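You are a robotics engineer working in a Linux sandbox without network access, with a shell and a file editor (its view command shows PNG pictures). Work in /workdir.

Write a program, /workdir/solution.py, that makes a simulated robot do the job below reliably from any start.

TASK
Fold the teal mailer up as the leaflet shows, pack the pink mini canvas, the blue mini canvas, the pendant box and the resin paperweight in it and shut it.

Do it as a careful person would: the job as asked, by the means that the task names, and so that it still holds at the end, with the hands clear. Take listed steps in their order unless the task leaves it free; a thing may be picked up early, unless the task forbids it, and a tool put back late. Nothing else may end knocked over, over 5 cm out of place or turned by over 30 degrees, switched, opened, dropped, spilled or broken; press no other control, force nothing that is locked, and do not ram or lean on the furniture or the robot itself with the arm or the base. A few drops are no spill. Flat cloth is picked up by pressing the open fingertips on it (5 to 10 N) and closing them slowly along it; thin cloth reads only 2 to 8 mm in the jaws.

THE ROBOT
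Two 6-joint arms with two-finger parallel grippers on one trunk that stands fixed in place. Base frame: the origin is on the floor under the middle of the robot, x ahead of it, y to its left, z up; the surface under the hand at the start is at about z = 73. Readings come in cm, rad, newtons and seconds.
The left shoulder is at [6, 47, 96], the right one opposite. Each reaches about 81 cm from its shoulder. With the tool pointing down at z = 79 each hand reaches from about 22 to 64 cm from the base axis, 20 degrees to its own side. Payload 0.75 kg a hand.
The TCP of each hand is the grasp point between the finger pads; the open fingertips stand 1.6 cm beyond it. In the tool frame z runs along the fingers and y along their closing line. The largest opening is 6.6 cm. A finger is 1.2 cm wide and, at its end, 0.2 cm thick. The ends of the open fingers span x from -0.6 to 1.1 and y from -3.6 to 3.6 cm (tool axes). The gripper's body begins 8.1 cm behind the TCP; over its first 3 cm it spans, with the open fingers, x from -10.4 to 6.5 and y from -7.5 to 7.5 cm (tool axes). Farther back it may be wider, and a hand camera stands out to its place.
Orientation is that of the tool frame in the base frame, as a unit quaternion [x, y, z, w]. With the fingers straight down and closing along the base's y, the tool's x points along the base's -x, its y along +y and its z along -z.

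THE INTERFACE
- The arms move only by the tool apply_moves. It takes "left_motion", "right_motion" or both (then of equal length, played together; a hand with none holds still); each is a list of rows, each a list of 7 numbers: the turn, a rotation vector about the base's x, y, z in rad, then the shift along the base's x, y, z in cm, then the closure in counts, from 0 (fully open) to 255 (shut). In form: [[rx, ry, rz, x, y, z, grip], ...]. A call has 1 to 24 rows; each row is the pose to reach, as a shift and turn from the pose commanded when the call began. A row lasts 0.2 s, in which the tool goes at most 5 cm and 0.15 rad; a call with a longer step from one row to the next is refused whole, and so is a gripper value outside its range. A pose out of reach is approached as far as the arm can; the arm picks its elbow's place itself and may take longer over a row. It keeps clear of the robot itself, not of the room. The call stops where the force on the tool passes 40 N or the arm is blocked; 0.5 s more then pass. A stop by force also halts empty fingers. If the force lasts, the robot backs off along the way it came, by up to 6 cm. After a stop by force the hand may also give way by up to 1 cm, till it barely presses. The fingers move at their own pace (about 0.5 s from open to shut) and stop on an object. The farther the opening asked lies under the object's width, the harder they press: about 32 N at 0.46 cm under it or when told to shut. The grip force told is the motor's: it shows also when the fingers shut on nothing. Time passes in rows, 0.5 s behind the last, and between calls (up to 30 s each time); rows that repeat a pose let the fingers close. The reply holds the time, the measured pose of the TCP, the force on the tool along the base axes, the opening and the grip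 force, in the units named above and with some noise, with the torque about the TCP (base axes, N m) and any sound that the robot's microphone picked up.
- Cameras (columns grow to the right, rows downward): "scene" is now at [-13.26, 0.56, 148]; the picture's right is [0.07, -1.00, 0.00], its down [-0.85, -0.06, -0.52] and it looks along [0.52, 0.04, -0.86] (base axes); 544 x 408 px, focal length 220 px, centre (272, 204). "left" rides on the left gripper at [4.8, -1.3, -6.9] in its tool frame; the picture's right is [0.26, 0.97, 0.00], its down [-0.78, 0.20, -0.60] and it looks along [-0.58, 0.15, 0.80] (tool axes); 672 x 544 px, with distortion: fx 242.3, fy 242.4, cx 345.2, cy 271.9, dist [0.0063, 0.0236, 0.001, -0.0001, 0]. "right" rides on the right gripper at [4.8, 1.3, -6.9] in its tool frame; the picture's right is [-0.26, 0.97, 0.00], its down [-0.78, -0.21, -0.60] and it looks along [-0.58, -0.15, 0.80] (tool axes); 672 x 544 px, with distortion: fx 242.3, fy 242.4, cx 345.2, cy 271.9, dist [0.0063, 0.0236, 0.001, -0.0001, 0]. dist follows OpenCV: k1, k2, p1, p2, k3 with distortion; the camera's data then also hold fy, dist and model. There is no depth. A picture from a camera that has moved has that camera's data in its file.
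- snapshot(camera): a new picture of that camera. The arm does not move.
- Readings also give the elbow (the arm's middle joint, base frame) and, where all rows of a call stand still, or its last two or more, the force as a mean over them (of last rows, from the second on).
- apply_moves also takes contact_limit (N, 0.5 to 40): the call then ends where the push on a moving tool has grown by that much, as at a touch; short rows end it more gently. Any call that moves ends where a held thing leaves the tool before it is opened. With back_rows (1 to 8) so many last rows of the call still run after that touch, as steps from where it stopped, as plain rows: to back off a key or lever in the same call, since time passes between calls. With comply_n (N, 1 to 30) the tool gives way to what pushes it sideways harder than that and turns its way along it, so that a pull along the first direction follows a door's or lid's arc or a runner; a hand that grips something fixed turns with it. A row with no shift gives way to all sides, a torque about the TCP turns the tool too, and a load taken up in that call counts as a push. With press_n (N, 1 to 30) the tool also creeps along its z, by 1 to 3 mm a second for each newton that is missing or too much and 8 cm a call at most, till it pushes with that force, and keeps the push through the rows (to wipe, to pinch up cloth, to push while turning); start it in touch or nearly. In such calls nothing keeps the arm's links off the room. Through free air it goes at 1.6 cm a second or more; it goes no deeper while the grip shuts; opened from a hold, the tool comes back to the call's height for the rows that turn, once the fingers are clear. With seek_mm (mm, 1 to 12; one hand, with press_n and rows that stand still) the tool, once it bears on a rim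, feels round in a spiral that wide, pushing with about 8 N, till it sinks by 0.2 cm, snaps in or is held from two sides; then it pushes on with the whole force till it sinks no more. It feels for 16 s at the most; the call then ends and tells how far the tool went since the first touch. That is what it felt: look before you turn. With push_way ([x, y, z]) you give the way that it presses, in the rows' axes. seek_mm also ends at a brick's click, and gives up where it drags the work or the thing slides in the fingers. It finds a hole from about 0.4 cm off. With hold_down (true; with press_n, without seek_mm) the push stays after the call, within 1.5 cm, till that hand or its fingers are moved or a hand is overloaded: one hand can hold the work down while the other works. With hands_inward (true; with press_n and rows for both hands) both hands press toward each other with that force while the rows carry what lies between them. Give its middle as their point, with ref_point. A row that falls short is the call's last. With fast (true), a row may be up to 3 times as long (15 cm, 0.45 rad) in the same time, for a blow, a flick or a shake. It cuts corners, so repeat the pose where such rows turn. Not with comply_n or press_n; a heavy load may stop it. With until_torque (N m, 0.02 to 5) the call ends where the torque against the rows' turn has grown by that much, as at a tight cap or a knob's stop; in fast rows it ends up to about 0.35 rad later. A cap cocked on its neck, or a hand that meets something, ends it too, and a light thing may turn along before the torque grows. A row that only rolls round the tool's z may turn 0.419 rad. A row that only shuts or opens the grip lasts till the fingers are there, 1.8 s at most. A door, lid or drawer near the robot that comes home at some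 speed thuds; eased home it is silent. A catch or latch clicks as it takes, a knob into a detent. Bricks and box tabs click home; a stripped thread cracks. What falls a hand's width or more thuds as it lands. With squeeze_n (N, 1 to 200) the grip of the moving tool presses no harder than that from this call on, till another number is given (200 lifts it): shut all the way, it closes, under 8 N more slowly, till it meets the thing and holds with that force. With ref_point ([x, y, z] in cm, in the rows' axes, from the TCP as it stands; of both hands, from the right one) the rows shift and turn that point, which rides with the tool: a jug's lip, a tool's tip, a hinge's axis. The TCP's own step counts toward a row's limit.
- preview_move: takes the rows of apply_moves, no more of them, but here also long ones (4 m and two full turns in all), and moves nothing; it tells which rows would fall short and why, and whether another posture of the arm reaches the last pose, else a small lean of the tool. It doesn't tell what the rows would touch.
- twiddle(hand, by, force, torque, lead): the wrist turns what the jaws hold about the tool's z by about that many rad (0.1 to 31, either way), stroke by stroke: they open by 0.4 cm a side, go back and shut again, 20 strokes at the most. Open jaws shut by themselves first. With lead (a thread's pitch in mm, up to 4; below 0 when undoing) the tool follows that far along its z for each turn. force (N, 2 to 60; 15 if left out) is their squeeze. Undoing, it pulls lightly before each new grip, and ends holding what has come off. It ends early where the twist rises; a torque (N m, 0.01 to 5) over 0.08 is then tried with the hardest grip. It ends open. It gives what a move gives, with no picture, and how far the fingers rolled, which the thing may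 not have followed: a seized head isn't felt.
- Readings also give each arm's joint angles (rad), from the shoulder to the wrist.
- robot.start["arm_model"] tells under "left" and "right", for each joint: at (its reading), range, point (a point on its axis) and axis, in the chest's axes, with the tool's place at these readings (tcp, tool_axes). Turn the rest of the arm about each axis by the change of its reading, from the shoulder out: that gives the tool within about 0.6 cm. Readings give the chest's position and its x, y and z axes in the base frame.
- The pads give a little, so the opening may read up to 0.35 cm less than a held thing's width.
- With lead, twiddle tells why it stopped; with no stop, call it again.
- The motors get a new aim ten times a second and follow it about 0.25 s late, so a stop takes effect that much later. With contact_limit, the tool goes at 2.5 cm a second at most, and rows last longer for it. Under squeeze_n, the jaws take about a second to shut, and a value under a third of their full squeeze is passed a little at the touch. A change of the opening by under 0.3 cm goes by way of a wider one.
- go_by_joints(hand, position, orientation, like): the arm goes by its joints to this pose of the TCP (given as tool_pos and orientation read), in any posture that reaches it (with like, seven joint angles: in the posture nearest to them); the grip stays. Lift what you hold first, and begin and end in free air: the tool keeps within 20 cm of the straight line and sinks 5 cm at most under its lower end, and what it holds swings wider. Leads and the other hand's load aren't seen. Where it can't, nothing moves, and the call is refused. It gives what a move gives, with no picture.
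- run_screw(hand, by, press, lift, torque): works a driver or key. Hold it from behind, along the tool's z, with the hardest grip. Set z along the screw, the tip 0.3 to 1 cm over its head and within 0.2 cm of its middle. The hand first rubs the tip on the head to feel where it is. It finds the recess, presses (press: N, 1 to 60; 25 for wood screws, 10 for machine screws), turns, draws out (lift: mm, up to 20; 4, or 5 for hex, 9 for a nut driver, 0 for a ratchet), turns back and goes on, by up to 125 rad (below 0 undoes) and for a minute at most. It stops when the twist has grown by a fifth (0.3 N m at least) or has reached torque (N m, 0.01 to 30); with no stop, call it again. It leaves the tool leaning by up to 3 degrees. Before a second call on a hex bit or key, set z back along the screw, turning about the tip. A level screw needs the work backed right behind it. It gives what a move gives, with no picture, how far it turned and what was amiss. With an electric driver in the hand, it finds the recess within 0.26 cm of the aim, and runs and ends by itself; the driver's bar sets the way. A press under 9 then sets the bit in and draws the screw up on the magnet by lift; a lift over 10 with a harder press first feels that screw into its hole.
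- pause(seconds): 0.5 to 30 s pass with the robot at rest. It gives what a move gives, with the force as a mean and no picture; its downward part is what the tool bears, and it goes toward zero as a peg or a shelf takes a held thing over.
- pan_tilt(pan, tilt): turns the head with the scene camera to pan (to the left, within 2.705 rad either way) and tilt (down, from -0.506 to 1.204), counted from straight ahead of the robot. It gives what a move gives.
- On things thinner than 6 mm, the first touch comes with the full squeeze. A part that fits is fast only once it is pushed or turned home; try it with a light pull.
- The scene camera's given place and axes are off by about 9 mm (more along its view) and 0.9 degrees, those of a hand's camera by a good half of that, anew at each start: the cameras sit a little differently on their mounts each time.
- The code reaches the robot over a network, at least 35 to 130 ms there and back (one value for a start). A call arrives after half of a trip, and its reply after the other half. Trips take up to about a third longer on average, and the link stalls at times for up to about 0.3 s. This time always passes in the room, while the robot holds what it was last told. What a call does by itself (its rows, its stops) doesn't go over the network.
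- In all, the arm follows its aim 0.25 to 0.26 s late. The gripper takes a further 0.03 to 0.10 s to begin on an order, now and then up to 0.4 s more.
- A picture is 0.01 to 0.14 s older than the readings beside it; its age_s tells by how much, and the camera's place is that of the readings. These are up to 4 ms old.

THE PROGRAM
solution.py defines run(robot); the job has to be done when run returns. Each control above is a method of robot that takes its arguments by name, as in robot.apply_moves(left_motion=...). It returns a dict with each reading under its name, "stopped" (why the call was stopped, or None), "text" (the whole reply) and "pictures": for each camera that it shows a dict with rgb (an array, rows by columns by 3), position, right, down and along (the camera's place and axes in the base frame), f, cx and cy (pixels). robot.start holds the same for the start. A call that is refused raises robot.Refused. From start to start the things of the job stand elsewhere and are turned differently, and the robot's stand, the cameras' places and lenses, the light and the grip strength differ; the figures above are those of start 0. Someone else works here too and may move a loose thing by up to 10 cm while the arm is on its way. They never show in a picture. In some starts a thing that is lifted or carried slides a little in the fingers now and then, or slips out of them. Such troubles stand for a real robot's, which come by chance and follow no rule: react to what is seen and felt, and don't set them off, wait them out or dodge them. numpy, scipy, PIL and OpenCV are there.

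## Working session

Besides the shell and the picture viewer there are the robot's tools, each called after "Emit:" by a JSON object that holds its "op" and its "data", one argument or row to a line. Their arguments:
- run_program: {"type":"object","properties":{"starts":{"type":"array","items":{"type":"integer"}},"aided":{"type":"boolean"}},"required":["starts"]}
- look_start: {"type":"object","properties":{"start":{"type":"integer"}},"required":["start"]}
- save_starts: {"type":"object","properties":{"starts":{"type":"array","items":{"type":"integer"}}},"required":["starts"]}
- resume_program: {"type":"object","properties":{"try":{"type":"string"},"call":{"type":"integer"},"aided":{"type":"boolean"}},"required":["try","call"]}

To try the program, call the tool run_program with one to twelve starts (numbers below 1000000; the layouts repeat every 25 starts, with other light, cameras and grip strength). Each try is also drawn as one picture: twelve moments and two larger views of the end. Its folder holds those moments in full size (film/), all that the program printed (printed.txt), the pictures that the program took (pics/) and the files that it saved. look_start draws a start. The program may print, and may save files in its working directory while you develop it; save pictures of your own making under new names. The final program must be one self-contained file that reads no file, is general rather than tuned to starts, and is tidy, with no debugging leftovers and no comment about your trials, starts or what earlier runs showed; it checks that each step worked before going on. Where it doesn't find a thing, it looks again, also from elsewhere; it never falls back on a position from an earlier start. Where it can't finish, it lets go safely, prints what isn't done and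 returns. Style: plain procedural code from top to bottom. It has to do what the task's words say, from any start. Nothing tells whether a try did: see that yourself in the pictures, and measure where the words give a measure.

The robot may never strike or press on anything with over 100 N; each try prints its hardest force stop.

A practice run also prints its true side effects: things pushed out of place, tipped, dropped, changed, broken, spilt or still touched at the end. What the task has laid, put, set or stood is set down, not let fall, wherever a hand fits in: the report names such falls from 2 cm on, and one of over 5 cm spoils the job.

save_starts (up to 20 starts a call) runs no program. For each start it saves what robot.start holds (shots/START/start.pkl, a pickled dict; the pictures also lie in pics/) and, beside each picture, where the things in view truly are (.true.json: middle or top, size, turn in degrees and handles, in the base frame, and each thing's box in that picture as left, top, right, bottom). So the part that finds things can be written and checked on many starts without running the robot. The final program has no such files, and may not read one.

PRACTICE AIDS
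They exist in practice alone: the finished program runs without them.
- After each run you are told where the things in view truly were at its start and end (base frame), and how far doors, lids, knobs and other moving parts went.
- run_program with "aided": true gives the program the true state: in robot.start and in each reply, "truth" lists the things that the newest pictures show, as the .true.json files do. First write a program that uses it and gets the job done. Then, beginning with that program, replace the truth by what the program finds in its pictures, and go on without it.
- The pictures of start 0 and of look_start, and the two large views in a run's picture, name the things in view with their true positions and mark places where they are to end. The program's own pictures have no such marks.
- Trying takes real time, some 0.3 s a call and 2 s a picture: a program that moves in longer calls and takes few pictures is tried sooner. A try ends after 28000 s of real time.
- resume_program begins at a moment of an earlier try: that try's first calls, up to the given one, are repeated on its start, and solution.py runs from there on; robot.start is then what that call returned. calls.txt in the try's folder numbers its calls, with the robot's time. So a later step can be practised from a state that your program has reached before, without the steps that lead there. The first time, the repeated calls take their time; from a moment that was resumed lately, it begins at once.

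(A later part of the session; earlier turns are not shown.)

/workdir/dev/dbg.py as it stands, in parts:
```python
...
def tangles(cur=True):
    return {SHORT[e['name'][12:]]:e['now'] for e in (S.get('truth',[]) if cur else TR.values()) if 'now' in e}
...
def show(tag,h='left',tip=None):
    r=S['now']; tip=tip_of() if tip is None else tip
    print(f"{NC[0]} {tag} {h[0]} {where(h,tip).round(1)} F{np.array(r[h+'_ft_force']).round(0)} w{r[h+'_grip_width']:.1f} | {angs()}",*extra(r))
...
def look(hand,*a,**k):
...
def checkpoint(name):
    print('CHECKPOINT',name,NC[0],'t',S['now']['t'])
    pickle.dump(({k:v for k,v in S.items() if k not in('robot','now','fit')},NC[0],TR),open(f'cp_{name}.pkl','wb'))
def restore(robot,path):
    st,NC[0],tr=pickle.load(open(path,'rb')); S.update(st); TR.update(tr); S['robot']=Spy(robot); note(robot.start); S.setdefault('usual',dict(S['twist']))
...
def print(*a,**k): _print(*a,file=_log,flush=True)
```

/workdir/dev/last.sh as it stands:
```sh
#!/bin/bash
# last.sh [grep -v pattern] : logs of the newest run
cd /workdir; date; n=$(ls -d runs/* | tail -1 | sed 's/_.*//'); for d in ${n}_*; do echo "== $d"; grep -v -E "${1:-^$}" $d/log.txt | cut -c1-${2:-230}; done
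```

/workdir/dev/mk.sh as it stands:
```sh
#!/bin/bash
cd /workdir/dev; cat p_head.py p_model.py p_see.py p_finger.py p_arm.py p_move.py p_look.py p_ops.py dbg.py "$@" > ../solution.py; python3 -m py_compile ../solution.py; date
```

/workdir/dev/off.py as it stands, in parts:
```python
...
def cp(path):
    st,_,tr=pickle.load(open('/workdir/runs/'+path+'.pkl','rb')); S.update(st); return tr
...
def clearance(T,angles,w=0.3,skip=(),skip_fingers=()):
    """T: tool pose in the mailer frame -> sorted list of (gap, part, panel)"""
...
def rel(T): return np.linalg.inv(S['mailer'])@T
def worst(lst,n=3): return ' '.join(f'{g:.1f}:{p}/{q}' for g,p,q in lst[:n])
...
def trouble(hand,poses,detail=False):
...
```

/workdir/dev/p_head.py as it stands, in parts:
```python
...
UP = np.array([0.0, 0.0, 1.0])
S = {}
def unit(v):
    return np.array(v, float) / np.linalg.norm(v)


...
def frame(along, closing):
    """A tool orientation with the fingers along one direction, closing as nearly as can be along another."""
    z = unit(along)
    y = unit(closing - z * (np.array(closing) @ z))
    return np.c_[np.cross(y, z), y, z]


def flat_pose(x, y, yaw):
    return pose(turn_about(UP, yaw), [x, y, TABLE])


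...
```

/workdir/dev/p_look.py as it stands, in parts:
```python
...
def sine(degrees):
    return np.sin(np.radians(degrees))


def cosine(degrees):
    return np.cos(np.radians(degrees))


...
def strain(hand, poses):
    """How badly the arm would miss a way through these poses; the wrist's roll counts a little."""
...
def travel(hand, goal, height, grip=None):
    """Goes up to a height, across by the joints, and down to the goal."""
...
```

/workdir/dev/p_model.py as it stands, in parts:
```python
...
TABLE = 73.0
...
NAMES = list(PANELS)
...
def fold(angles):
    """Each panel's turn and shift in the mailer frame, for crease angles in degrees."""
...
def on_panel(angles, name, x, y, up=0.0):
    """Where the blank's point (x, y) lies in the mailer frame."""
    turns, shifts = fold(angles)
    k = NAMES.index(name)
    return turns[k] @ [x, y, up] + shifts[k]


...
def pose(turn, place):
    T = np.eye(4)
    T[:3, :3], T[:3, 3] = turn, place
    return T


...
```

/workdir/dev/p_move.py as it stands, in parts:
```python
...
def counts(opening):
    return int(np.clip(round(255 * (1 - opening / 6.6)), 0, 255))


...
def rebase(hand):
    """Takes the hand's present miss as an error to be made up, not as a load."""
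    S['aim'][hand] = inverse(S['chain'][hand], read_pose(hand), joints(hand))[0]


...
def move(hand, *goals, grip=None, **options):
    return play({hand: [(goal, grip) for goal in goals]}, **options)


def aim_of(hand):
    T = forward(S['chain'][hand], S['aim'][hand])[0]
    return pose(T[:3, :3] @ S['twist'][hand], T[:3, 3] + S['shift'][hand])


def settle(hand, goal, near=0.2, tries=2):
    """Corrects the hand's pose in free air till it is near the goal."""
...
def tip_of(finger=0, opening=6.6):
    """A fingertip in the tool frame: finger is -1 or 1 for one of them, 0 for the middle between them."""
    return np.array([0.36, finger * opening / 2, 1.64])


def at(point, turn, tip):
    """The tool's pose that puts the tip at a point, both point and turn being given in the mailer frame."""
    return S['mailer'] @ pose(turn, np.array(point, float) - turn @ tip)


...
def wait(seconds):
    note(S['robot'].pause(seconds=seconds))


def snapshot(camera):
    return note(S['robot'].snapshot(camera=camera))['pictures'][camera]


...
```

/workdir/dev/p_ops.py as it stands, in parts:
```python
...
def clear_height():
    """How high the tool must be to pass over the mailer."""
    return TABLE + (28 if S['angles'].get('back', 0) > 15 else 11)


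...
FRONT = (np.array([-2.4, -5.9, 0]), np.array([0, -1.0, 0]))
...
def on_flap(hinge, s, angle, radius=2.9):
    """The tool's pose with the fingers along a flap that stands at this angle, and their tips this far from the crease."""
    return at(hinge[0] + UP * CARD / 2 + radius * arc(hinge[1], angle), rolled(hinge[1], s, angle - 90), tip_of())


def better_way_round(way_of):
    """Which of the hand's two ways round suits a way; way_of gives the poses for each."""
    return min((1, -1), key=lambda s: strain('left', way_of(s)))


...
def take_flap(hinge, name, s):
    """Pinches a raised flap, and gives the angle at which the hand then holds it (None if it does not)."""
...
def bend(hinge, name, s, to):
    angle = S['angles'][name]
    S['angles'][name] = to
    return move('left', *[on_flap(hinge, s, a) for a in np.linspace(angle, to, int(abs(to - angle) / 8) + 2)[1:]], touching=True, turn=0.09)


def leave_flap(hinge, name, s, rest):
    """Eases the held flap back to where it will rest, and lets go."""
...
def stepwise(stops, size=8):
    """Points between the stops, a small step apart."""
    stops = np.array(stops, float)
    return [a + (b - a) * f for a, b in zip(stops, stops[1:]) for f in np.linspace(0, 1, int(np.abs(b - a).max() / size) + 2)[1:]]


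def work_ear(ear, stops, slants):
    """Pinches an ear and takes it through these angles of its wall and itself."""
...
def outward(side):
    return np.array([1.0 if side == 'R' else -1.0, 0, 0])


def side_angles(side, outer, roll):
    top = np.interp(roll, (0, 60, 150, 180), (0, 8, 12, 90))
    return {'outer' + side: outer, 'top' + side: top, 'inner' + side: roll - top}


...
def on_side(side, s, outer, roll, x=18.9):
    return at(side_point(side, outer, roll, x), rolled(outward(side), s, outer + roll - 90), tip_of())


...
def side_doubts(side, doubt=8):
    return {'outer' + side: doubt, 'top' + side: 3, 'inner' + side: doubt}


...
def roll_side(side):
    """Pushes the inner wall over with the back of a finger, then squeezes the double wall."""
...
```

```bash
cd /workdir/dev
cat > t15.py <<'EOF'
exec(open('off.py').read())
cp('046_start14/cp_creased')
A=dict(front=82,back=80,fearL=75,fearR=75,bearL=75,bearR=75,outerL=33,outerR=33)
for side,s in (('R',1),('L',-1)):
    P=[]
    for o,r,x in ((32,0,24.5),(32,0,18.9),(45,45,18.9),(50,95,18.9),(75,75,18.9),(95,55,18.9),(62,55,18.9),(62,55,24)):
        T=on_side(side,s,o,r,x); P.append(T)
        print(side,o,r,x,worst(clearance(rel(T),{**A,**side_angles(side,o,r)},0.3 if x<20 else 4,skip_fingers=('inner'+side,'top'+side)),3))
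    print(trouble('left',P))
for back in (71,80,90):
    p=on_panel({'back':back},'wingL',-12,18.5,-0.3); 
    for pitch in (0,10,20):
      for s in (1,-1):
        d=unit(np.array([*(S['mailer']@[*p,1])[:2],0])-[6,-47,0]); T=pose(frame(d*cosine(pitch)-UP*sine(pitch),s*np.cross(UP,d)),(S['mailer']@[*p,1])[:3])@pose(np.eye(3),-tip_of())
        print(back,pitch,s,T[:3,3],T[:3,0],round(trouble('right',[T]),2))
EOF
python3 t15.py
```

```text
R 32 0 24.5 2.1:cube/innerR 2.1:rail/innerR 2.1:wrist/innerR
R 32 0 18.9 2.1:cube/innerR 2.1:rail/innerR 2.1:wrist/innerR
R 45 45 18.9 2.1:cube/innerR 2.1:rail/innerR 2.1:wrist/innerR
R 50 95 18.9 1.3:cube/lid 1.6:f-/bearR 1.8:f-/fearR
R 75 75 18.9 1.3:cube/lid 2.1:cube/innerR 2.1:rail/innerR
R 95 55 18.9 1.4:cube/lid 2.1:cube/innerR 2.1:rail/innerR
R 62 55 18.9 2.1:cube/innerR 2.1:rail/innerR 2.1:wrist/innerR
R 62 55 24 2.1:cube/innerR 2.1:rail/innerR 2.1:wrist/innerR
0.04567123287877488
L 32 0 24.5 2.1:cube/innerL 2.1:wrist/innerL 2.2:rail/innerL
L 32 0 18.9 2.1:cube/innerL 2.1:wrist/innerL 2.2:rail/innerL
L 45 45 18.9 2.1:cube/innerL 2.1:wrist/innerL 2.2:rail/innerL
L 50 95 18.9 1.3:cube/lid 1.7:f+/bearL 1.8:f+/fearL
L 75 75 18.9 1.3:cube/lid 2.1:cube/innerL 2.1:wrist/innerL
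L 95 55 18.9 1.4:cube/lid 2.1:cube/innerL 2.1:wrist/innerL
L 62 55 18.9 2.1:cube/innerL 2.1:wrist/innerL 2.2:cube/lid
L 62 55 24 2.1:cube/innerL 2.1:wrist/innerL 2.2:rail/innerL
10.289383221665313
71 0 1 [29.53 25.51 85.32] [ 0.  0. -1.] 2.3
71 0 -1 [29.53 25.51 84.6 ] [0. 0. 1.] 4.28
71 10 1 [29.56 25.59 85.6 ] [-0.05 -0.17 -0.98] 2.26
71 10 -1 [29.52 25.47 84.89] [0.05 0.17 0.98] 3.14
71 20 1 [29.6  25.72 85.86] [-0.11 -0.33 -0.94] 1.13
71 20 -1 [29.52 25.48 85.18] [0.11 0.33 0.94] 2.35
80 0 1 [31.4  25.54 85.86] [ 0.  0. -1.] 3.32
80 0 -1 [31.4  25.54 85.14] [0. 0. 1.] 4.75
80 10 1 [31.43 25.63 86.14] [-0.06 -0.16 -0.98] 1.67
80 10 -1 [31.39 25.51 85.43] [0.06 0.16 0.98] 2.63
80 20 1 [31.47 25.75 86.4 ] [-0.11 -0.32 -0.94] 0.81
80 20 -1 [31.39 25.52 85.72] [0.11 0.32 0.94] 0.98
90 0 1 [33.54 25.59 86.1 ] [ 0.  0. -1.] 5.25
90 0 -1 [33.54 25.59 85.38] [0. 0. 1.] 6.6
90 10 1 [33.57 25.67 86.38] [-0.06 -0.16 -0.98] 1.17
90 10 -1 [33.53 25.55 85.67] [0.06 0.16 0.98] 2.22
90 20 1 [33.62 25.8  86.64] [-0.12 -0.32 -0.94] 1.11
90 20 -1 [33.53 25.57 85.96] [0.12 0.32 0.94] 1.95
```

```bash
cd /workdir/dev; cat > j2.py <<'EOF'
CHEAT=True
def bend_side(side):
    s = int(outward(side)[0]); start = S['angles']['outer' + side]
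    travel('left', on_side(side, s, max(start, 34), 0, 24.5), clear_height(), grip=counts(4.0))
    look('left', {'outer' + side: 8}, 2)
    start = S['angles']['outer' + side]
    move('left', on_side(side, s, start, 0, 23), on_side(side, s, start, 0))
    move('left', *[on_side(side, s, start, 0)] * 3, grip=255, squeeze_n=200, touching=True)
    show('taken')
    stops = [(start, 0), (48, 50), (48, 100), (75, 75), (98, 52), (62, 58)]
    for a, b in zip(stops, stops[1:]):
        move('left', *[on_side(side, s, *c) for c in stepwise([a, b])], touching=True, turn=0.09)
        snapshot('scene'); show('side at %s' % (b,))
        if max(b) > 90: wait(12)
    move('left', aim_of('left'), aim_of('left'), grip=counts(4.0), touching=True)
    rebase('left')
    move('left', on_side(side, s, 62, 58, 25))
    S['angles'].update(side_angles(side, 58, 55))
    return look('left', side_doubts(side), 2)
def run(robot):
    restore(robot,'/workdir/runs/046_start14/cp_creased.pkl')
    S['angles'].update(back=71,outerL=33,outerR=31,bearR=66)
    work_ear('bearR',[(100,78)],[0])
    S['angles'].update(back=75)
    print(bend_side('R')); checkpoint('bent'); snapshot('scene'); show('bent')
    roll_side('R')
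EOF
./mk.sh j2.py
```

```text
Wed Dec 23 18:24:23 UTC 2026
```

Emit:
{"op": "resume_program", "data": {
  "try": "046_start14",
  "call": 227,
  "aided": true
}}

```text
start 14: the program ran to its end; ended at 554 s after 69 calls; force stops 1, the hardest at 47 N; side effects: none; picture: runs/047_start14/film.png
truly, at the start (base frame, cm): teal mailer middle [38.6, 31.0, 73.1], turned -27.0 degrees; pink mini canvas middle [28.1, -7.0, 74.9], turned -15.0 degrees; teal mailer inside top [38.8, 31.3, 73.3], turned -27.0 degrees; blue mini canvas middle [36.0, -9.1, 74.9], turned -22.0 degrees; pendant box middle [31.6, 3.4, 75.0], turned -25.0 degrees; resin paperweight middle [39.5, 1.3, 75.0], turned -19.0 degrees; order board middle [33.8, -2.6, 73.5], turned -19.0 degrees; teal mailer left outer wall middle [27.3, 36.8, 73.1], turned to -0.0 degrees (shut 90.0, open 0.0); teal mailer back wall middle [42.6, 38.8, 73.1], turned to -0.0 degrees (shut 90.0, open 0.0); teal mailer front wall middle [34.6, 23.2, 73.1], turned to 0.0 degrees (shut 90.0, open 0.0); teal mailer left wall top middle [24.4, 38.3, 73.1], turned to -0.0 degrees (shut 90.0, open 0.0); teal mailer left back ear middle [31.8, 44.2, 73.1], turned to 0.0 degrees (shut 90.0, open 0.0); teal mailer left front ear middle [23.9, 28.8, 73.1], turned to -0.0 degrees (shut 90.0, open 0.0); teal mailer left inner wall middle [21.6, 39.7, 73.1], turned to 0.0 degrees (shut 90.0, open 0.0); teal mailer right outer wall middle [50.0, 25.2, 73.1], turned to -0.0 degrees (shut 90.0, open 0.0); teal mailer lid middle [46.6, 46.5, 73.1], turned to -0.0 degrees (shut 90.0, open 0.0)
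truly, at the end (base frame, cm): teal mailer middle [55.0, 19.1, 73.1], turned 128.0 degrees; pink mini canvas middle [28.1, -7.0, 74.9], turned -15.0 degrees; teal mailer inside top [54.6, 18.9, 73.3], turned 128.0 degrees; blue mini canvas middle [36.0, -9.1, 74.9], turned -22.0 degrees; pendant box middle [31.6, 3.4, 75.0], turned -25.0 degrees; resin paperweight middle [39.5, 1.3, 75.0], turned -19.0 degrees; teal mailer right inner wall middle [43.4, 34.0, 75.5], turned to -1.6 degrees (shut 90.0, open 0.0); teal mailer right wall top middle [45.3, 31.6, 74.8], turned to -1.6 degrees (shut 90.0, open 0.0); teal mailer right outer wall middle [47.2, 29.1, 73.9], turned to 15.4 degrees (shut 90.0, open 0.0); teal mailer right lid wing middle [40.0, 21.2, 83.9], turned to 1.3 degrees (shut 90.0, open 0.0); teal mailer right front ear middle [51.6, 29.5, 76.1], turned to 73.0 degrees (shut 90.0, open 0.0); teal mailer right back ear middle [45.2, 24.1, 76.7], turned to 81.4 degrees (shut 90.0, open 0.0); teal mailer tuck flap middle [44.1, 10.7, 91.3], turned to 0.2 degrees (shut 90.0, open 0.0); teal mailer lid middle [46.7, 12.7, 83.7], turned to -0.2 degrees (shut 90.0, open 0.0); teal mailer front wall middle [59.8, 22.9, 76.0], turned to 84.4 degrees (shut 90.0, open 0.0); teal mailer back wall middle [49.4, 14.8, 75.8], turned to 66.7 degrees (shut 90.0, open 0.0)
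truly, parts that move: teal mailer left outer wall turns from 90 (shut) to 0 (open) degrees: -0 at the start, -0 to 63.7 on the way, 33.2 at the end; teal mailer back wall turns from 90 (shut) to 0 (open) degrees: -0 at the start, -0 to 71.5 on the way, 66.7 at the end; teal mailer front wall turns from 90 (shut) to 0 (open) degrees: 0 at the start, 0 to 90.7 on the way, 84.4 at the end; teal mailer left wall top turns from 90 (shut) to 0 (open) degrees: -0 at the start, -0 to 0.5 on the way, 0.5 at the end; teal mailer left back ear turns from 90 (shut) to 0 (open) degrees: 0 at the start, 0 to 79 on the way, 75.7 at the end; teal mailer left front ear turns from 90 (shut) to 0 (open) degrees: -0 at the start, -0 to 83 on the way, 78.3 at the end; teal mailer left inner wall turns from 90 (shut) to 0 (open) degrees: 0 at the start, 0 to 0.3 on the way, 0.3 at the end; teal mailer right outer wall turns from 90 (shut) to 0 (open) degrees: -0 at the start, -0 to 58.9 on the way, 15.4 at the end
```

```bash
cd /workdir; dev/last.sh '^$' 220
```

```text
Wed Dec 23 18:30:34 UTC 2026
== runs/047_start14
bearR -1 0
  STOP stopped in row 1 (left hand): the force on the tool passed its limit at 47 N (the readings are from after the 
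230 look0 l ok 99/204 err [-0.77 -0.26] -1.6 lid=-3(-1) back=69(68) bearR=66(78) 0.1s
234 ear taken l [10.4  4.8  4.1] F[ -3.  -2. -12.] w0.2 | [46.9, 43.2, 78.6] y112 t65 back=70 bearR=80 fearR=74 front=82 outerR=31
236 ear at (100, 78) l [10.2  2.8  3.7] F[-14.   2.  19.] w0.2 | [48.6, 42.4, 78.4] y107 t63 back=64 bearR=93 fearR=73 front=88 outerR=18
239 left it l [10.   1.9  9.2] F[-1.  1. -8.] w4.0 | [48.6, 42.3, 78.4] y107 t64 back=64 bearR=82 fearL=79 fearR=73 front=86 outerR=19
240 look1 l FAIL 0/92 err [-7.37 -3.36] -17.6 bearR=64(82) back=110(64) lid=-3(0) 0.2s
243 look2 l FAIL 19/219 err [0. 0.] 0.0 outerR=25(19) 0.1s
246 taken l [18.5 -0.2  3.6] F[-10.  -6.  22.] w0.0 | [48.6, 42.3, 78.4] y107 t64 back=64 bearR=82 fearR=73 front=86 outerR=19
248 side at (48, 50) l [13.9  0.2  6.8] F[-10.   0.   2.] w0.0 | [48.1, 37.2, 78.6] y105 t68 back=68 bearR=82 fearR=73 front=85 outerR=26
250 side at (48, 100) l [12.2  0.3  5.7] F[-12.   4.   5.] w0.0 | [49.3, 31.4, 75.0] y138 t19 back=65 bearR=82 fearR=73 front=86 outerR=18
253 side at (75, 75) l [9.6 0.2 7. ] F[-13.   4.   5.] w0.0 | [49.0, 30.3, 75.3] y138 t22 back=65 bearR=82 fearR=73 front=85 outerR=18
255 side at (98, 52) l [6.8 0.3 7.2] F[-14.   7.   4.] w0.0 | [48.5, 28.3, 75.4] y134 t23 back=65 bearR=82 fearR=73 front=85 outerR=19
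258 side at (62, 58) l [11.5  0.1  7.5] F[14. -3. -5.] w0.0 | [48.7, 28.6, 73.1] y135 t0 bearR=82 fearR=73 front=85 outerR=19
261 look3 l FAIL 0/135 err [-0.1 13.7] -28.0 outerR=58(19) topR=7 innerR=48(1) 0.0s
True
CHECKPOINT bent 262 t 530.1
263 bent l [ 17.2 -13.7  13.1] F[-2.  2. -7.] w4.0 | [48.7, 28.6, 73.1] y135 t0 back=66 fearR=73 front=85 outerR=19
266 over l [25.8  0.   7.7] F[-8.  1.  5.] w6.6 | [48.7, 28.6, 73.1] y135 t0 back=66 front=85 outerR=19
269 ceiling l [12.  -0.   5.2] F[-13.   7.   4.] w6.6 | [54.8, 19.6, 73.1] y129 t0 back=67 fearL=78 front=84 outerR=15
272 ceiling l [ 8.3 -0.1  8.9] F[16. -9. -4.] w6.6 | [54.8, 19.6, 73.1] y129 t0 back=67 fearR=73 front=84 outerR=17
275 rolled l [ 8.9 -0.1  6.2] F[11. -4. -6.] w6.6 | [54.8, 19.6, 73.1] y129 t0 back=67 bearR=81 fearR=73 front=84 outerR=17
CHECKPOINT straddle 275 t 540.8
278 112 l [8.2 0.  4.1] F[-11.   3.   3.] w4.4 | [54.8, 19.6, 73.1] y129 t0 back=67 bearR=81 fearR=73 front=84 outerR=17
281 130 l [ 8.6 -0.   3.6] F[-10.   4.   2.] w3.6 | [54.8, 19.6, 73.1] y129 t0 back=67 bearR=81 fearR=73 front=84 outerR=17
284 154 l [ 9.  -0.2  2.7] F[ 3. -2.  5.] w2.5 | [54.8, 19.6, 73.1] y129 t0 back=67 bearR=81 fearR=73 front=84 outerR=14
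287 178 l [ 9.6 -0.   1.8] F[ 3. -1.  5.] w1.4 | [54.8, 19.6, 73.1] y129 t0 back=67 fearR=73 front=84 outerR=10 topR=-2
290 squeezed l [ 9.8 -0.   1.6] F[ 3. -1.  5.] w0.0 | [54.8, 19.6, 73.1] y129 t0 back=67 fearR=73 front=84 innerR=-2 outerR=10 topR=-2
CHECKPOINT squeezed 290 t 549.7
292 pressed l [ 9.9 -0.1  0.5] F[-1.  1.  6.] w0.0 | [54.8, 19.6, 73.1] y129 t0 back=67 fearR=73 front=84 innerR=-2 outerR=4 topR=-2
296 off l [ 9.2 -0.1 11.1] F[-1.  1. -7.] w4.0 | [55.0, 19.1, 73.1] y128 t0 back=67 bearR=81 fearR=73 front=84 innerR=-2 outerR=15 topR=-2
```

```bash
cd /workdir/dev; sed -i "/work_ear('bearR'/d; /S\['angles'\].update(back=75)/d" j2.py
./mk.sh j2.py
```

```text
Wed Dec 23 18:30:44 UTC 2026
```

Emit:
{"op": "resume_program", "data": {
  "try": "046_start14",
  "call": 227,
  "aided": true
}}

```text
start 14: the program ran to its end; ended at 536 s after 55 calls; force stops 0; side effects: none; picture: runs/048_start14/film.png
truly, at the start (base frame, cm): teal mailer middle [38.6, 31.0, 73.1], turned -27.0 degrees; pink mini canvas middle [28.1, -7.0, 74.9], turned -15.0 degrees; teal mailer inside top [38.8, 31.3, 73.3], turned -27.0 degrees; blue mini canvas middle [36.0, -9.1, 74.9], turned -22.0 degrees; pendant box middle [31.6, 3.4, 75.0], turned -25.0 degrees; resin paperweight middle [39.5, 1.3, 75.0], turned -19.0 degrees; order board middle [33.8, -2.6, 73.5], turned -19.0 degrees; teal mailer left outer wall middle [27.3, 36.8, 73.1], turned to -0.0 degrees (shut 90.0, open 0.0); teal mailer back wall middle [42.6, 38.8, 73.1], turned to -0.0 degrees (shut 90.0, open 0.0); teal mailer front wall middle [34.6, 23.2, 73.1], turned to 0.0 degrees (shut 90.0, open 0.0); teal mailer left wall top middle [24.4, 38.3, 73.1], turned to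 -0.0 degrees (shut 90.0, open 0.0); teal mailer left back ear middle [31.8, 44.2, 73.1], turned to 0.0 degrees (shut 90.0, open 0.0); teal mailer left front ear middle [23.9, 28.8, 73.1], turned to -0.0 degrees (shut 90.0, open 0.0); teal mailer left inner wall middle [21.6, 39.7, 73.1], turned to 0.0 degrees (shut 90.0, open 0.0); teal mailer right outer wall middle [50.0, 25.2, 73.1], turned to -0.0 degrees (shut 90.0, open 0.0); teal mailer lid middle [46.6, 46.5, 73.1], turned to -0.0 degrees (shut 90.0, open 0.0)
truly, at the end (base frame, cm): teal mailer middle [39.6, 26.5, 73.1], turned 90.0 degrees; pink mini canvas middle [28.1, -7.0, 74.9], turned -15.0 degrees; teal mailer inside top [39.2, 26.5, 73.3], turned 90.0 degrees; blue mini canvas middle [36.0, -9.1, 74.9], turned -22.0 degrees; pendant box middle [31.6, 3.4, 75.0], turned -25.0 degrees; resin paperweight middle [39.5, 1.3, 75.0], turned -19.0 degrees; teal mailer right inner wall middle [39.6, 41.8, 79.4], turned to 56.1 degrees (shut 90.0, open 0.0); teal mailer right outer wall middle [39.6, 38.8, 74.7], turned to 31.3 degrees (shut 90.0, open 0.0); teal mailer right lid wing middle [29.6, 37.4, 84.1], turned to 0.2 degrees (shut 90.0, open 0.0); teal mailer right back ear middle [35.2, 36.6, 76.6], turned to 78.0 degrees (shut 90.0, open 0.0); teal mailer right front ear middle [43.7, 36.7, 76.4], turned to 74.0 degrees (shut 90.0, open 0.0); teal mailer lid middle [29.6, 26.5, 84.0], turned to -0.5 degrees (shut 90.0, open 0.0); teal mailer front wall middle [46.1, 26.5, 76.0], turned to 77.4 degrees (shut 90.0, open 0.0); teal mailer back wall middle [32.7, 26.5, 75.9], turned to 69.8 degrees (shut 90.0, open 0.0); teal mailer tuck flap middle [26.7, 26.6, 91.7], turned to 0.1 degrees (shut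 90.0, open 0.0); order board middle [33.8, -2.6, 73.5], turned -19.0 degrees
truly, parts that move: teal mailer left outer wall turns from 90 (shut) to 0 (open) degrees: -0 at the start, -0 to 33.2 on the way, 33.2 at the end; teal mailer back wall turns from 90 (shut) to 0 (open) degrees: -0 at the start, -0 to 70.9 on the way, 69.8 at the end; teal mailer front wall turns from 90 (shut) to 0 (open) degrees: 0 at the start, 0 to 82.4 on the way, 77.4 at the end; teal mailer left wall top turns from 90 (shut) to 0 (open) degrees: -0 at the start, -0 to 0.5 on the way, 0.5 at the end; teal mailer left back ear turns from 90 (shut) to 0 (open) degrees: 0 at the start, 0 to 75.7 on the way, 75.6 at the end; teal mailer left front ear turns from 90 (shut) to 0 (open) degrees: -0 at the start, -0 to 78.1 on the way, 78.1 at the end; teal mailer left inner wall turns from 90 (shut) to 0 (open) degrees: 0 at the start, 0 to 0.3 on the way, 0.3 at the end; teal mailer right outer wall turns from 90 (shut) to 0 (open) degrees: -0 at the start, -0 to 49 on the way, 31.3 at the end
```

```bash
cd /workdir; dev/last.sh '^$' 220
```

```text
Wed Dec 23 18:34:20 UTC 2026
== runs/048_start14
230 look0 l ok 165/200 err [-1.44 -0.22] -1.6 outerR=32(31) 0.1s
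232 taken l [17.4 -0.1  4.9] F[-9. -8.  6.] w0.2 | [40.5, 39.4, 73.2] y92 t0 back=71 bearR=78 fearR=74 front=82 outerR=31
234 side at (48, 50) l [14.  -0.4  8.1] F[11.  1. -4.] w0.2 | [39.9, 39.4, 73.3] y94 t1 back=71 bearR=78 fearR=77 front=79 innerR=35 outerR=48 topR=15
236 side at (48, 100) l [12.3 -0.3  6.6] F[-8.  4.  5.] w0.2 | [39.1, 39.5, 73.2] y94 t1 back=71 bearR=78 fearL=78 fearR=74 front=79 innerR=92 outerR=42 topR=15
239 side at (75, 75) l [ 9.6 -0.2  7.9] F[-9.  6.  5.] w0.2 | [38.9, 37.5, 73.6] y94 t2 back=71 bearR=78 fearR=76 front=78 innerR=91 outerR=48 topR=11
241 side at (98, 52) l [ 7.  -0.2  7.9] F[-8.  7.  4.] w0.2 | [38.8, 34.9, 73.7] y93 t3 back=71 bearR=78 fearR=76 front=78 innerR=90 outerR=49 topR=11
244 side at (62, 58) l [11.7 -0.3  8.4] F[11. -4. -7.] w0.2 | [39.1, 37.7, 73.7] y93 t3 back=71 bearR=78 fearR=74 front=78 innerR=70 outerR=41 topR=7
247 look1 l FAIL 36/152 err [-0.44  1.78] -2.6 outerR=62(32) topR=7(4) innerR=45(55) 0.1s
True
CHECKPOINT bent 248 t 514.0
249 bent l [10.4  0.  13.4] F[ 0.  1. -7.] w4.0 | [39.2, 37.3, 73.1] y92 t0 back=70 bearR=78 fearR=74 front=78 innerR=55 outerR=32 topR=4
252 over l [20.1 -0.1 12.4] F[12. -1. -6.] w6.6 | [39.2, 37.3, 73.1] y92 t0 back=70 fearL=78 fearR=74 front=78 innerR=55 outerR=32 topR=4
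255 ceiling l [12.   0.3  9.9] F[-9.  5.  4.] w6.6 | [39.0, 35.7, 73.1] y93 t0 back=70 bearR=78 fearL=78 fearR=74 front=77 innerR=98 outerR=45 topR=11
258 ceiling l [8.4 0.2 9.7] F[10. -5. -6.] w6.6 | [39.3, 31.9, 73.1] y92 t0 back=70 bearR=78 fearR=74 front=77 innerR=96 outerR=45 topR=10
261 rolled l [8.8 0.4 6.3] F[-10.  -3.   2.] w6.6 | [39.3, 28.4, 73.1] y89 t0 back=70 bearR=78 fearR=74 front=77 innerR=64 outerR=37 topR=5
CHECKPOINT straddle 261 t 523.1
264 112 l [8.  0.3 4.7] F[11.  3. -6.] w4.4 | [39.2, 27.4, 73.1] y87 t0 back=70 bearR=78 fearR=74 front=77 innerR=57 outerR=32 topR=4
267 130 l [8.3 0.3 4.3] F[-4.  2. -1.] w3.6 | [39.2, 27.3, 73.1] y87 t0 back=70 bearR=78 fearR=74 front=77 innerR=64 outerR=33 topR=5
270 154 l [8.8 0.5 3. ] F[ 4. -1.  5.] w2.5 | [39.2, 27.2, 73.1] y88 t0 back=70 fearR=74 front=77 innerR=60 outerR=33 topR=4
273 178 l [9.4 0.6 2. ] F[ 2. -1.  6.] w1.4 | [39.2, 27.2, 73.1] y88 t0 back=70 fearR=74 front=77 innerR=56 outerR=32 topR=4
276 squeezed l [9.5 0.6 1.9] F[-0. -1.  3.] w0.0 | [39.2, 27.2, 73.1] y88 t0 back=70 fearR=74 front=77 innerR=56 outerR=32 topR=4
CHECKPOINT squeezed 276 t 531.9
278 pressed l [9.5 0.7 0.9] F[-4.  0.  5.] w0.0 | [39.2, 27.2, 73.1] y88 t0 back=70 fearR=74 front=77 innerR=56 outerR=32 topR=4
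282 off l [ 9.4 -0.3 11.2] F[ 0. -2. -9.] w4.0 | [39.6, 26.5, 73.1] y90 t0 back=70 bearR=78 fearR=74 front=77 innerR=56 outerR=31
```

```bash
cd /workdir/dev
cat > j2.py <<'EOF'
CHEAT=True
def on_side(side, s, outer, roll, x=18.9, y=-0.5, slant=20):
    turns, shifts = fold(side_angles(side, outer, roll))
    k, out = NAMES.index('inner' + side), outward(side)
    back = out * cosine(slant) + np.array([0, -sine(slant), 0])
    return at(turns[k] @ [x * out[0], y, 0] + shifts[k], turns[k] @ frame(-back, s * UP), tip_of())

def bend_side(side):
    s = int(outward(side)[0])
    def deep(angle, x=13.9):
        return on_side(side, s, angle, 0, x)
    travel('left', deep(38, 24.5), clear_height(), grip=counts(4.0))
    look('left', {'outer' + side: 8}, 2)
    start = S['angles']['outer' + side]
    move('left', deep(start + 2, 23), deep(start + 4, 19), deep(start + 9), step=2)
    settle('left', deep(start + 9))
    snapshot('left'); show('in')
    move('left', *[deep(start + 9)] * 3, grip=255, squeeze_n=200, touching=True)
    show('taken')
    for a, b in ((start + 9, 75), (75, 104), (104, 60)):
        move('left', *[deep(c[0]) for c in stepwise([[a], [b]])], touching=True, turn=0.09)
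        snapshot('scene'); show('outer at %s' % (b,))
        if b > 90: wait(20)
    move('left', aim_of('left'), aim_of('left'), grip=counts(2.5), touching=True)
    rebase('left')
    move('left', deep(60, 18.9))
    snapshot('scene'); show('slid')
    move('left', *[deep(60, 18.9)] * 3, grip=255, squeeze_n=200, touching=True)
    stops = [(60, 0), (60, 45), (55, 95), (60, 55)]
    for a, b in zip(stops, stops[1:]):
        move('left', *[on_side(side, s, *c) for c in stepwise([a, b])], touching=True, turn=0.09)
        snapshot('scene'); show('side at %s' % (b,))
        if max(b) > 90: wait(10)
    move('left', aim_of('left'), aim_of('left'), grip=counts(4.0), touching=True)
    rebase('left')
    move('left', on_side(side, s, 60, 55, 25))
    S['angles'].update(side_angles(side, 58, 55))
    return look('left', side_doubts(side), 2)
def run(robot):
    restore(robot,'/workdir/runs/046_start14/cp_creased.pkl')
    S['angles'].update(back=71,outerL=33,outerR=31,bearR=78)
    print(bend_side('R')); checkpoint('bent'); snapshot('scene'); show('bent')
    S['angles'].update(tangles())
    roll_side('R')
EOF
cat > t15.py <<'EOF'
exec(open('off.py').read()); exec(open('j2.py').read())
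cp('046_start14/cp_creased')
A=dict(front=82,back=80,fearL=75,fearR=75,bearL=75,bearR=75,outerL=33,outerR=33)
side,s='R',1
P=[]
for o,r,x,w in ((38,0,24.5,4),(36,0,19,4),(41,0,13.9,4),(41,0,13.9,.3),(75,0,13.9,.3),(104,0,13.9,.3),(60,0,18.9,2.5),(55,95,18.9,.3),(60,55,25,4)):
    T=on_side(side,s,o,r,x); P.append(T)
    print(side,o,r,x,worst(clearance(rel(T),{**A,**side_angles(side,o,r)},w,skip_fingers=('inner'+side,'top'+side,'outer'+side)),3))
print(trouble('left',P))
EOF
python3 t15.py; ./mk.sh j2.py
```

```text
R 38 0 24.5 2.1:box/innerR 2.1:rail/innerR 2.1:wrist/innerR
R 36 0 19 2.1:box/innerR 2.1:rail/innerR 2.1:wrist/innerR
R 41 0 13.9 0.4:f+/fearR 0.7:rail/innerR 1.0:f-/table
R 41 0 13.9 0.7:rail/innerR 1.4:cube/innerR 1.5:f+/fearR
R 75 0 13.9 0.0:f+/fearR 0.0:f-/fearR 0.7:rail/innerR
R 104 0 13.9 0.7:rail/innerR 1.1:f-/fearR 1.4:cube/innerR
R 60 0 18.9 2.1:box/innerR 2.1:rail/innerR 2.1:wrist/innerR
R 55 95 18.9 0.0:rail/front 1.5:f+/fearR 1.7:box/lid
R 60 55 25 2.1:box/innerR 2.1:rail/innerR 2.1:wrist/innerR
7.287823966428319
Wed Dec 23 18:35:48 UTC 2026
```

```bash
cd /workdir/dev; sed -i 's/def on_side(side, s, outer, roll, x=18.9, y=-0.5, slant=20):/def on_side(side, s, outer, roll, x=18.9, slant=0):/; s/\[x \* out\[0\], y, 0\]/[x * out[0], -0.5, 0]/; s/return on_side(side, s, angle, 0, x)/return on_side(side, s, angle, 0, x, 20)/; s/move(.left., deep(60, 18.9))/move("left", deep(60, 17), on_side(side, s, 60, 0))/; s/\[deep(60, 18.9)\]/[on_side(side, s, 60, 0)]/' j2.py
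cat > t15.py <<'EOF'
exec(open('off.py').read()); exec(open('j2.py').read())
cp('046_start14/cp_creased')
A=dict(front=82,back=80,fearL=75,fearR=75,bearL=75,bearR=75,outerL=33,outerR=33)
side,s='R',1
L=((38,0,24.5,20),(41,0,13.9,20),(75,0,13.9,20),(104,0,13.9,20),(60,0,18.9,0),(55,95,18.9,0),(60,55,25,0))
for o,r,x,sl in L:
    T=on_side(side,s,o,r,x,sl)
    b,q=trouble('left',[T],True); print(o,r,x,round(b,1),q[-1],worst(clearance(rel(T),{**A,**side_angles(side,o,r)},0.3,skip_fingers=('inner'+side,'top'+side,'outer'+side)),2))
for side,s in (('R',1),('L',-1)):
  for yaw in (70,80,90,100,110):
    print(side,yaw,end=': ')
    for x,y in [(x,y) for x in (37,41,45) for y in (30,35,40,45,50,55)]:
        S['mailer']=flat_pose(x,y,yaw); b=trouble('left',[on_side(side,s,*a) for a in L])
        if b<0.4: print((x,y),end=' ')
    print()
EOF
python3 t15.py
```

```text
38 0 24.5 0.0 [-37.28  48.31  77.72  27.94 104.47 130.57] 2.1:box/innerR 2.1:rail/innerR
41 0 13.9 0.0 [-28.05  48.71  91.22  32.38  86.84 130.17] 0.7:rail/innerR 1.4:cube/innerR
75 0 13.9 0.0 [-13.27  32.05 104.27  14.43  65.74 158.25] 0.0:f+/fearR 0.0:f-/fearR
104 0 13.9 0.0 [   3.98   30.08  106.42   -9.98   62.21 -165.42] 0.7:rail/innerR 1.1:f-/fearR
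60 0 18.9 0.0 [-28.97  23.68 113.96  34.77  61.78 131.47] 2.1:box/innerR 2.1:cube/innerR
55 95 18.9 0.0 [  23.75   34.31  116.31  -55.66   71.02 -116.21] 0.0:box/lid 0.9:box/tuck
60 55 25 0.0 [  11.23    8.41  119.36  -26.47   57.17 -152.06] 0.7:box/tuck 2.1:box/innerR
R 70: 
R 80: 
R 90: 
R 100: 
R 110: 
L 70: 
L 80: 
L 90: 
L 100: 
L 110: 
```

```bash
cd /workdir/dev; sed -i 's/frame(-back, s \* UP)/frame(-back, -s * UP)/' j2.py; python3 t15.py; ./mk.sh j2.py
```

```text
38 0 24.5 0.0 [-33.88  48.43  74.86  22.51 104.57 -47.69] 2.1:cube/innerR 2.1:rail/innerR
41 0 13.9 0.0 [-24.47  48.9   87.82  26.78  87.36 -45.75] 0.7:rail/innerR 1.4:cube/innerR
75 0 13.9 0.0 [ -9.66  35.04  99.05   7.64  70.43 -15.53] 0.0:f+/fearR 0.0:f-/fearR
104 0 13.9 0.0 [  6.15  35.33  99.61 -13.86  70.84  17.81] 0.7:rail/innerR 1.2:f+/fearR
60 0 18.9 0.0 [-24.81  24.22 110.04  26.35  62.67 -39.48] 2.1:cube/innerR 2.1:rail/innerR
55 95 18.9 0.0 [ 23.59  40.04 108.9  -53.55  79.87  61.85] 1.6:f-/fearR 1.7:cube/lid
60 55 25 0.0 [ 13.32  14.01 113.17 -29.09  66.09  30.85] 2.1:cube/innerR 2.1:rail/innerR
R 70: (37, 30) (37, 35) (37, 40) (41, 30) 
R 80: (37, 30) (37, 35) (37, 40) (37, 45) (41, 30) (41, 35) (41, 40) (45, 30) 
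R 90: (37, 30) (37, 35) (37, 40) (37, 45) (37, 50) (41, 30) (41, 35) (41, 40) (41, 45) (45, 30) (45, 35) (45, 40) 
R 100: (37, 30) (37, 35) (37, 40) (37, 45) (37, 50) (37, 55) (41, 30) (41, 35) (41, 40) (41, 45) (41, 50) (45, 30) (45, 35) (45, 40) (45, 45) (45, 50) 
R 110: (37, 30) (37, 35) (37, 40) (37, 45) (37, 50) (37, 55) (41, 30) (41, 35) (41, 40) (41, 45) (41, 50) (41, 55) (45, 30) (45, 35) (45, 40) (45, 45) (45, 50) (45, 55) 
L 70: (37, 35) (37, 40) (37, 45) (37, 50) (37, 55) (41, 40) (41, 45) (41, 50) (41, 55) (45, 40) (45, 45) (45, 50) (45, 55) 
L 80: (37, 40) (37, 45) (37, 50) (37, 55) (41, 45) (41, 50) (41, 55) (45, 45) (45, 50) (45, 55) 
L 90: (37, 45) (37, 50) (37, 55) (41, 50) (41, 55) (45, 55) 
L 100: (37, 50) (37, 55) (41, 55) 
L 110: 
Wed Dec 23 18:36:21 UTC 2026
```

Emit:
{"op": "resume_program", "data": {
  "try": "046_start14",
  "call": 227,
  "aided": true
}}

```text
start 14: the program ran to its end; ended at 547 s after 50 calls; force stops 1, the hardest at 48 N; side effects: mailer right side is still touched; mailer right inner is still touched; picture: runs/049_start14/film.png
truly, at the start (base frame, cm): teal mailer middle [38.6, 31.0, 73.1], turned -27.0 degrees; pink mini canvas middle [28.1, -7.0, 74.9], turned -15.0 degrees; teal mailer inside top [38.8, 31.3, 73.3], turned -27.0 degrees; blue mini canvas middle [36.0, -9.1, 74.9], turned -22.0 degrees; pendant box middle [31.6, 3.4, 75.0], turned -25.0 degrees; resin paperweight middle [39.5, 1.3, 75.0], turned -19.0 degrees; order board middle [33.8, -2.6, 73.5], turned -19.0 degrees; teal mailer left outer wall middle [27.3, 36.8, 73.1], turned to -0.0 degrees (shut 90.0, open 0.0); teal mailer back wall middle [42.6, 38.8, 73.1], turned to -0.0 degrees (shut 90.0, open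 0.0); teal mailer front wall middle [34.6, 23.2, 73.1], turned to 0.0 degrees (shut 90.0, open 0.0); teal mailer left wall top middle [24.4, 38.3, 73.1], turned to -0.0 degrees (shut 90.0, open 0.0); teal mailer left back ear middle [31.8, 44.2, 73.1], turned to 0.0 degrees (shut 90.0, open 0.0); teal mailer left front ear middle [23.9, 28.8, 73.1], turned to -0.0 degrees (shut 90.0, open 0.0); teal mailer left inner wall middle [21.6, 39.7, 73.1], turned to 0.0 degrees (shut 90.0, open 0.0); teal mailer right outer wall middle [50.0, 25.2, 73.1], turned to -0.0 degrees (shut 90.0, open 0.0); teal mailer lid middle [46.6, 46.5, 73.1], turned to -0.0 degrees (shut 90.0, open 0.0)
truly, at the end (base frame, cm): teal mailer middle [40.0, 37.8, 73.1], turned 94.0 degrees; pink mini canvas middle [28.1, -7.0, 74.9], turned -15.0 degrees; teal mailer inside top [39.6, 37.8, 73.3], turned 94.0 degrees; blue mini canvas middle [36.0, -9.1, 74.9], turned -22.0 degrees; pendant box middle [31.6, 3.4, 75.0], turned -25.0 degrees; resin paperweight middle [39.5, 1.3, 75.0], turned -19.0 degrees; teal mailer right wall top middle [39.3, 47.6, 79.3], turned to 7.9 degrees (shut 90.0, open 0.0); teal mailer right inner wall middle [39.5, 44.8, 79.0], turned to 94.7 degrees (shut 90.0, open 0.0); teal mailer right outer wall middle [39.3, 47.6, 76.1], turned to 89.9 degrees (shut 90.0, open 0.0); teal mailer right front ear middle [43.8, 47.6, 76.7], turned to 89.8 degrees (shut 90.0, open 0.0); teal mailer right back ear middle [34.6, 47.0, 76.8], turned to 89.9 degrees (shut 90.0, open 0.0); teal mailer front wall middle [47.0, 38.3, 75.8], turned to 68.2 degrees (shut 90.0, open 0.0); teal mailer back wall middle [32.8, 37.3, 75.8], turned to 63.3 degrees (shut 90.0, open 0.0);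 teal mailer right lid wing middle [28.1, 47.9, 83.6], turned to 0.2 degrees (shut 90.0, open 0.0); teal mailer lid middle [28.9, 37.1, 83.4], turned to -0.6 degrees (shut 90.0, open 0.0); teal mailer left front ear middle [45.2, 28.1, 76.7], turned to 78.0 degrees (shut 90.0, open 0.0)
truly, parts that move: teal mailer left outer wall turns from 90 (shut) to 0 (open) degrees: -0 at the start, -0 to 33.2 on the way, 33.2 at the end; teal mailer back wall turns from 90 (shut) to 0 (open) degrees: -0 at the start, -0 to 70.9 on the way, 63.3 at the end; teal mailer front wall turns from 90 (shut) to 0 (open) degrees: 0 at the start, 0 to 82.4 on the way, 68.2 at the end; teal mailer left wall top turns from 90 (shut) to 0 (open) degrees: -0 at the start, -0 to 0.5 on the way, 0.5 at the end; teal mailer left back ear turns from 90 (shut) to 0 (open) degrees: 0 at the start, 0 to 75.7 on the way, 75.5 at the end; teal mailer left front ear turns from 90 (shut) to 0 (open) degrees: -0 at the start, -0 to 78.1 on the way, 78 at the end; teal mailer left inner wall turns from 90 (shut) to 0 (open) degrees: 0 at the start, 0 to 0.3 on the way, 0.3 at the end; teal mailer right outer wall turns from 90 (shut) to 0 (open) degrees: -0 at the start, -0 to 103.5 on the way, 89.9 at the end
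```

```bash
cd /workdir; dev/last.sh '^$' 220
```

```text
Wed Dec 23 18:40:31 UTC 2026
== runs/049_start14
230 look0 l ok 212/324 err [ 0.16 -0.09] 0.2 outerR=31(31) 0.1s
234 in l [13.  -0.4  2.7] F[-12.  -7.   5.] w4.0 | [40.1, 38.9, 73.1] y91 t0 back=71 bearR=78 fearL=78 fearR=74 front=82 outerR=30
235 taken l [12.9 -0.4  2.9] F[-6. -1.  2.] w0.3 | [40.1, 38.9, 73.1] y91 t0 back=71 bearR=78 fearL=78 fearR=74 front=82 outerR=36
237 outer at 75 l [11.  -1.   4.8] F[13.  2.  1.] w0.2 | [40.4, 38.9, 73.3] y92 t1 back=71 bearR=83 fearL=78 fearR=85 front=77 outerR=73
239 outer at 104 l [ 9.2 -1.3  5.1] F[-6.  2. 16.] w0.3 | [40.3, 38.9, 73.1] y93 t0 back=69 bearR=122 fearL=78 fearR=142 front=76 outerR=99
242 outer at 60 l [11.9 -0.4  4.1] F[-15.  -4.  11.] w0.2 | [40.3, 38.9, 73.1] y93 t0 back=61 bearL=76 bearR=82 fearL=78 fearR=83 front=68 outerR=58
245 slid l [14.5 -0.8  8.1] F[12.  6. -5.] w2.5 | [40.3, 38.9, 73.1] y93 t0 back=61 bearR=82 fearR=83 front=68 outerR=58
248 side at (60, 45) l [12.6 -0.5  8.5] F[-4.  4.  8.] w0.2 | [39.9, 38.4, 73.2] y97 t0 back=61 bearR=82 fearL=78 fearR=83 front=68 innerR=42 outerR=49 topR=14
250 side at (55, 95) l [11.3 -0.5  7.1] F[-9.  3. 10.] w0.2 | [38.8, 38.7, 73.1] y95 t0 back=61 bearL=76 bearR=82 fearL=78 fearR=85 front=68 innerR=93 outerR=45 topR=12
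253 side at (60, 55) l [12.  -0.6  8.4] F[12. -3. -5.] w0.2 | [39.5, 38.2, 73.1] y96 t0 back=62 bearR=82 fearL=78 fearR=83 front=68 innerR=62 outerR=49 topR=4
256 look1 l ok 86/133 err [0.45 0.03] -0.6 outerR=49(49) topR=7(2) innerR=52(55) 0.1s
True
CHECKPOINT bent 256 t 532.0
257 bent l [10.1 -1.6 12.1] F[-1.  2. -8.] w4.0 | [39.5, 38.2, 73.1] y96 t0 back=62 bearR=82 fearR=83 front=68 innerR=55 outerR=49 topR=2
259 over l [17.5  0.  13.5] F[-10.   0.   3.] w6.6 | [39.5, 38.2, 73.1] y96 t0 back=62 bearR=82 fearR=83 front=68 innerR=55 outerR=49
262 ceiling l [12.   0.1 11.4] F[-9.  5.  3.] w6.6 | [39.4, 38.2, 73.1] y96 t0 back=62 bearR=82 fearR=83 front=68 innerR=68 outerR=67 topR=4
265 ceiling l [ 8.4 -0.1  9.8] F[10. -6. -4.] w6.6 | [39.4, 38.0, 73.1] y96 t0 back=62 bearR=87 fearL=78 front=68 innerR=73 outerR=86 topR=5
268 rolled l [8.7 0.2 6.4] F[-10.  -3.   3.] w6.6 | [39.8, 37.5, 73.1] y94 t0 back=62 bearR=86 fearL=78 front=68 innerR=70 outerR=83 topR=5
CHECKPOINT straddle 268 t 540.3
271 112 l [7.9 0.  4.9] F[ 7.  2. -3.] w4.4 | [39.8, 37.2, 73.1] y94 t0 back=62 bearR=84 fearL=78 fearR=85 front=68 innerR=94 outerR=79 topR=9
274 130 l [ 7.5 -0.4  5.2] F[-9. -6. 20.] w4.0 | [39.9, 37.4, 73.1] y94 t0 back=62 bearR=95 fearL=78 fearR=88 front=68 innerR=100 outerR=86 topR=3
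  STOP stopped in row 4 (left hand): the force on the tool passed its limit at 48 N (the readings are from after the 
277 154 l [ 7.7 -0.7  5.2] F[-4. -1. -0.] w4.0 | [40.0, 37.8, 73.1] y94 t0 back=63 bearR=90 fearL=78 fearR=90 front=68 innerR=95 outerR=90 topR=8 stopped in row 4 (left hand): the force on the tool passed its limit at 48
```

```bash
cd /workdir/dev
cat > j3.py <<'EOF'
CHEAT=True
def on_wing(side, s, back, lid=0, wing=0, x=7.4, slant=30):
    turns, shifts = fold({'back': back, 'lid': lid, 'wing' + side: wing})
    k, out = NAMES.index('wing' + side), outward(side)
    away = out * cosine(slant) + np.array([0, sine(slant), 0])
    return at(turns[k] @ [x * out[0], 17.3, 0] + shifts[k], turns[k] @ frame(-away, s * UP), tip_of())

def right_back(side='R'):
    a = S['angles']['back']
    s = better_way_round(lambda s: [on_wing(side, s, a, x=16), on_wing(side, s, 97)])
    travel('left', on_wing(side, s, a, x=17), TABLE + 26, grip=0)
    look('left', {'back': 8, 'lid': 3}, 2)
    a = S['angles']['back']
    move('left', on_wing(side, s, a, x=15), on_wing(side, s, a))
    move('left', *[on_wing(side, s, a)] * 3, grip=255, squeeze_n=200, touching=True)
    snapshot('scene'); show('wing taken')
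    move('left', *[on_wing(side, s, c[0]) for c in stepwise([[a], [98]], 5)], touching=True, turn=0.09)
    snapshot('scene'); show('back up')
    move('left', *[on_wing(side, s, c[0]) for c in stepwise([[98], [86]], 5)], touching=True, turn=0.09)
    move('left', aim_of('left'), aim_of('left'), grip=0, touching=True)
    rebase('left')
    move('left', on_wing(side, s, 82, x=17))
    S['angles']['back'] = 76
    snapshot('scene'); show('left it')

def right_front():
    s = better_way_round(lambda s: [on_flap(FRONT, s, 70, 8.5), on_flap(FRONT, s, 92)])
    take_flap(FRONT, 'front', s)
    bend(FRONT, 'front', s, 95)
    leave_flap(FRONT, 'front', s, 88)
    S['angles']['front'] = 84
    snapshot('scene'); show('front up')

def run(robot):
    restore(robot,'/workdir/runs/049_start14/cp_bent.pkl'); snapshot('scene')
    S['angles'].update(tangles())
    right_front()
    right_back()
    S['angles'].update(tangles())
    travel('left', on_side('R', 1, 49, 55, 27), TABLE + 24, grip=0)
    look('left', side_doubts('R'), 2)
    checkpoint('upright')
    roll_side('R')
EOF
cat > t15.py <<'EOF'
exec(open('off.py').read()); exec(open('j3.py').read())
cp('049_start14/cp_bent')
A=dict(front=68,back=62,fearL=75,fearR=75,bearL=75,bearR=75,outerL=33,outerR=49,innerR=55)
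for s in (1,-1):
  for a,x in ((62,17),(62,7.4),(98,7.4),(82,17)):
    T=on_wing('R',s,a,x=x)
    b,q=trouble('left',[T],True); print(s,a,x,round(b,1),q[-1],worst(clearance(rel(T),{**A,'back':a},0.3,skip_fingers=('wingR','lid')),2))
  print(strain('left',[on_wing('R', s, 62, x=16), on_wing('R', s, 97)]))
EOF
python3 t15.py; ./mk.sh j3.py
```

```text
1 62 17 2.1 [-61.46  24.11 134.39  45.54  80.28 165.06] 6.7:f+/innerR 7.0:f-/innerR
1 62 7.4 2.3 [-46.95  18.99 149.46  60.9   71.06 159.45] 2.5:rail/wingR 3.0:cube/wingR
1 98 7.4 0.0 [ -31.13   22.53  125.93   52.19   78.49 -143.32] 1.8:f+/innerR 2.1:f-/innerR
1 82 17 0.2 [ -51.04   23.52  124.59   43.6    83.65 -165.3 ] 4.5:f+/innerR 4.7:f-/innerR
14.227749142997947
-1 62 17 1.9 [-59.38  23.33 132.95  43.41  78.28 -12.1 ] 5.7:box/table 6.7:f-/innerR
-1 62 7.4 1.9 [-44.77  17.76 147.66  58.45  68.85 -16.28] 2.6:rail/wingR 3.2:f+/tuck
-1 98 7.4 0.0 [-30.07  24.29 122.97  48.15  79.73  38.87] 2.0:f-/innerR 2.1:f+/innerR
-1 82 17 0.0 [-49.31  24.29 122.27  40.22  83.31  16.97] 4.5:f-/innerR 4.7:f+/innerR
0.019698744523476593
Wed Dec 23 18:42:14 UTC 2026
```

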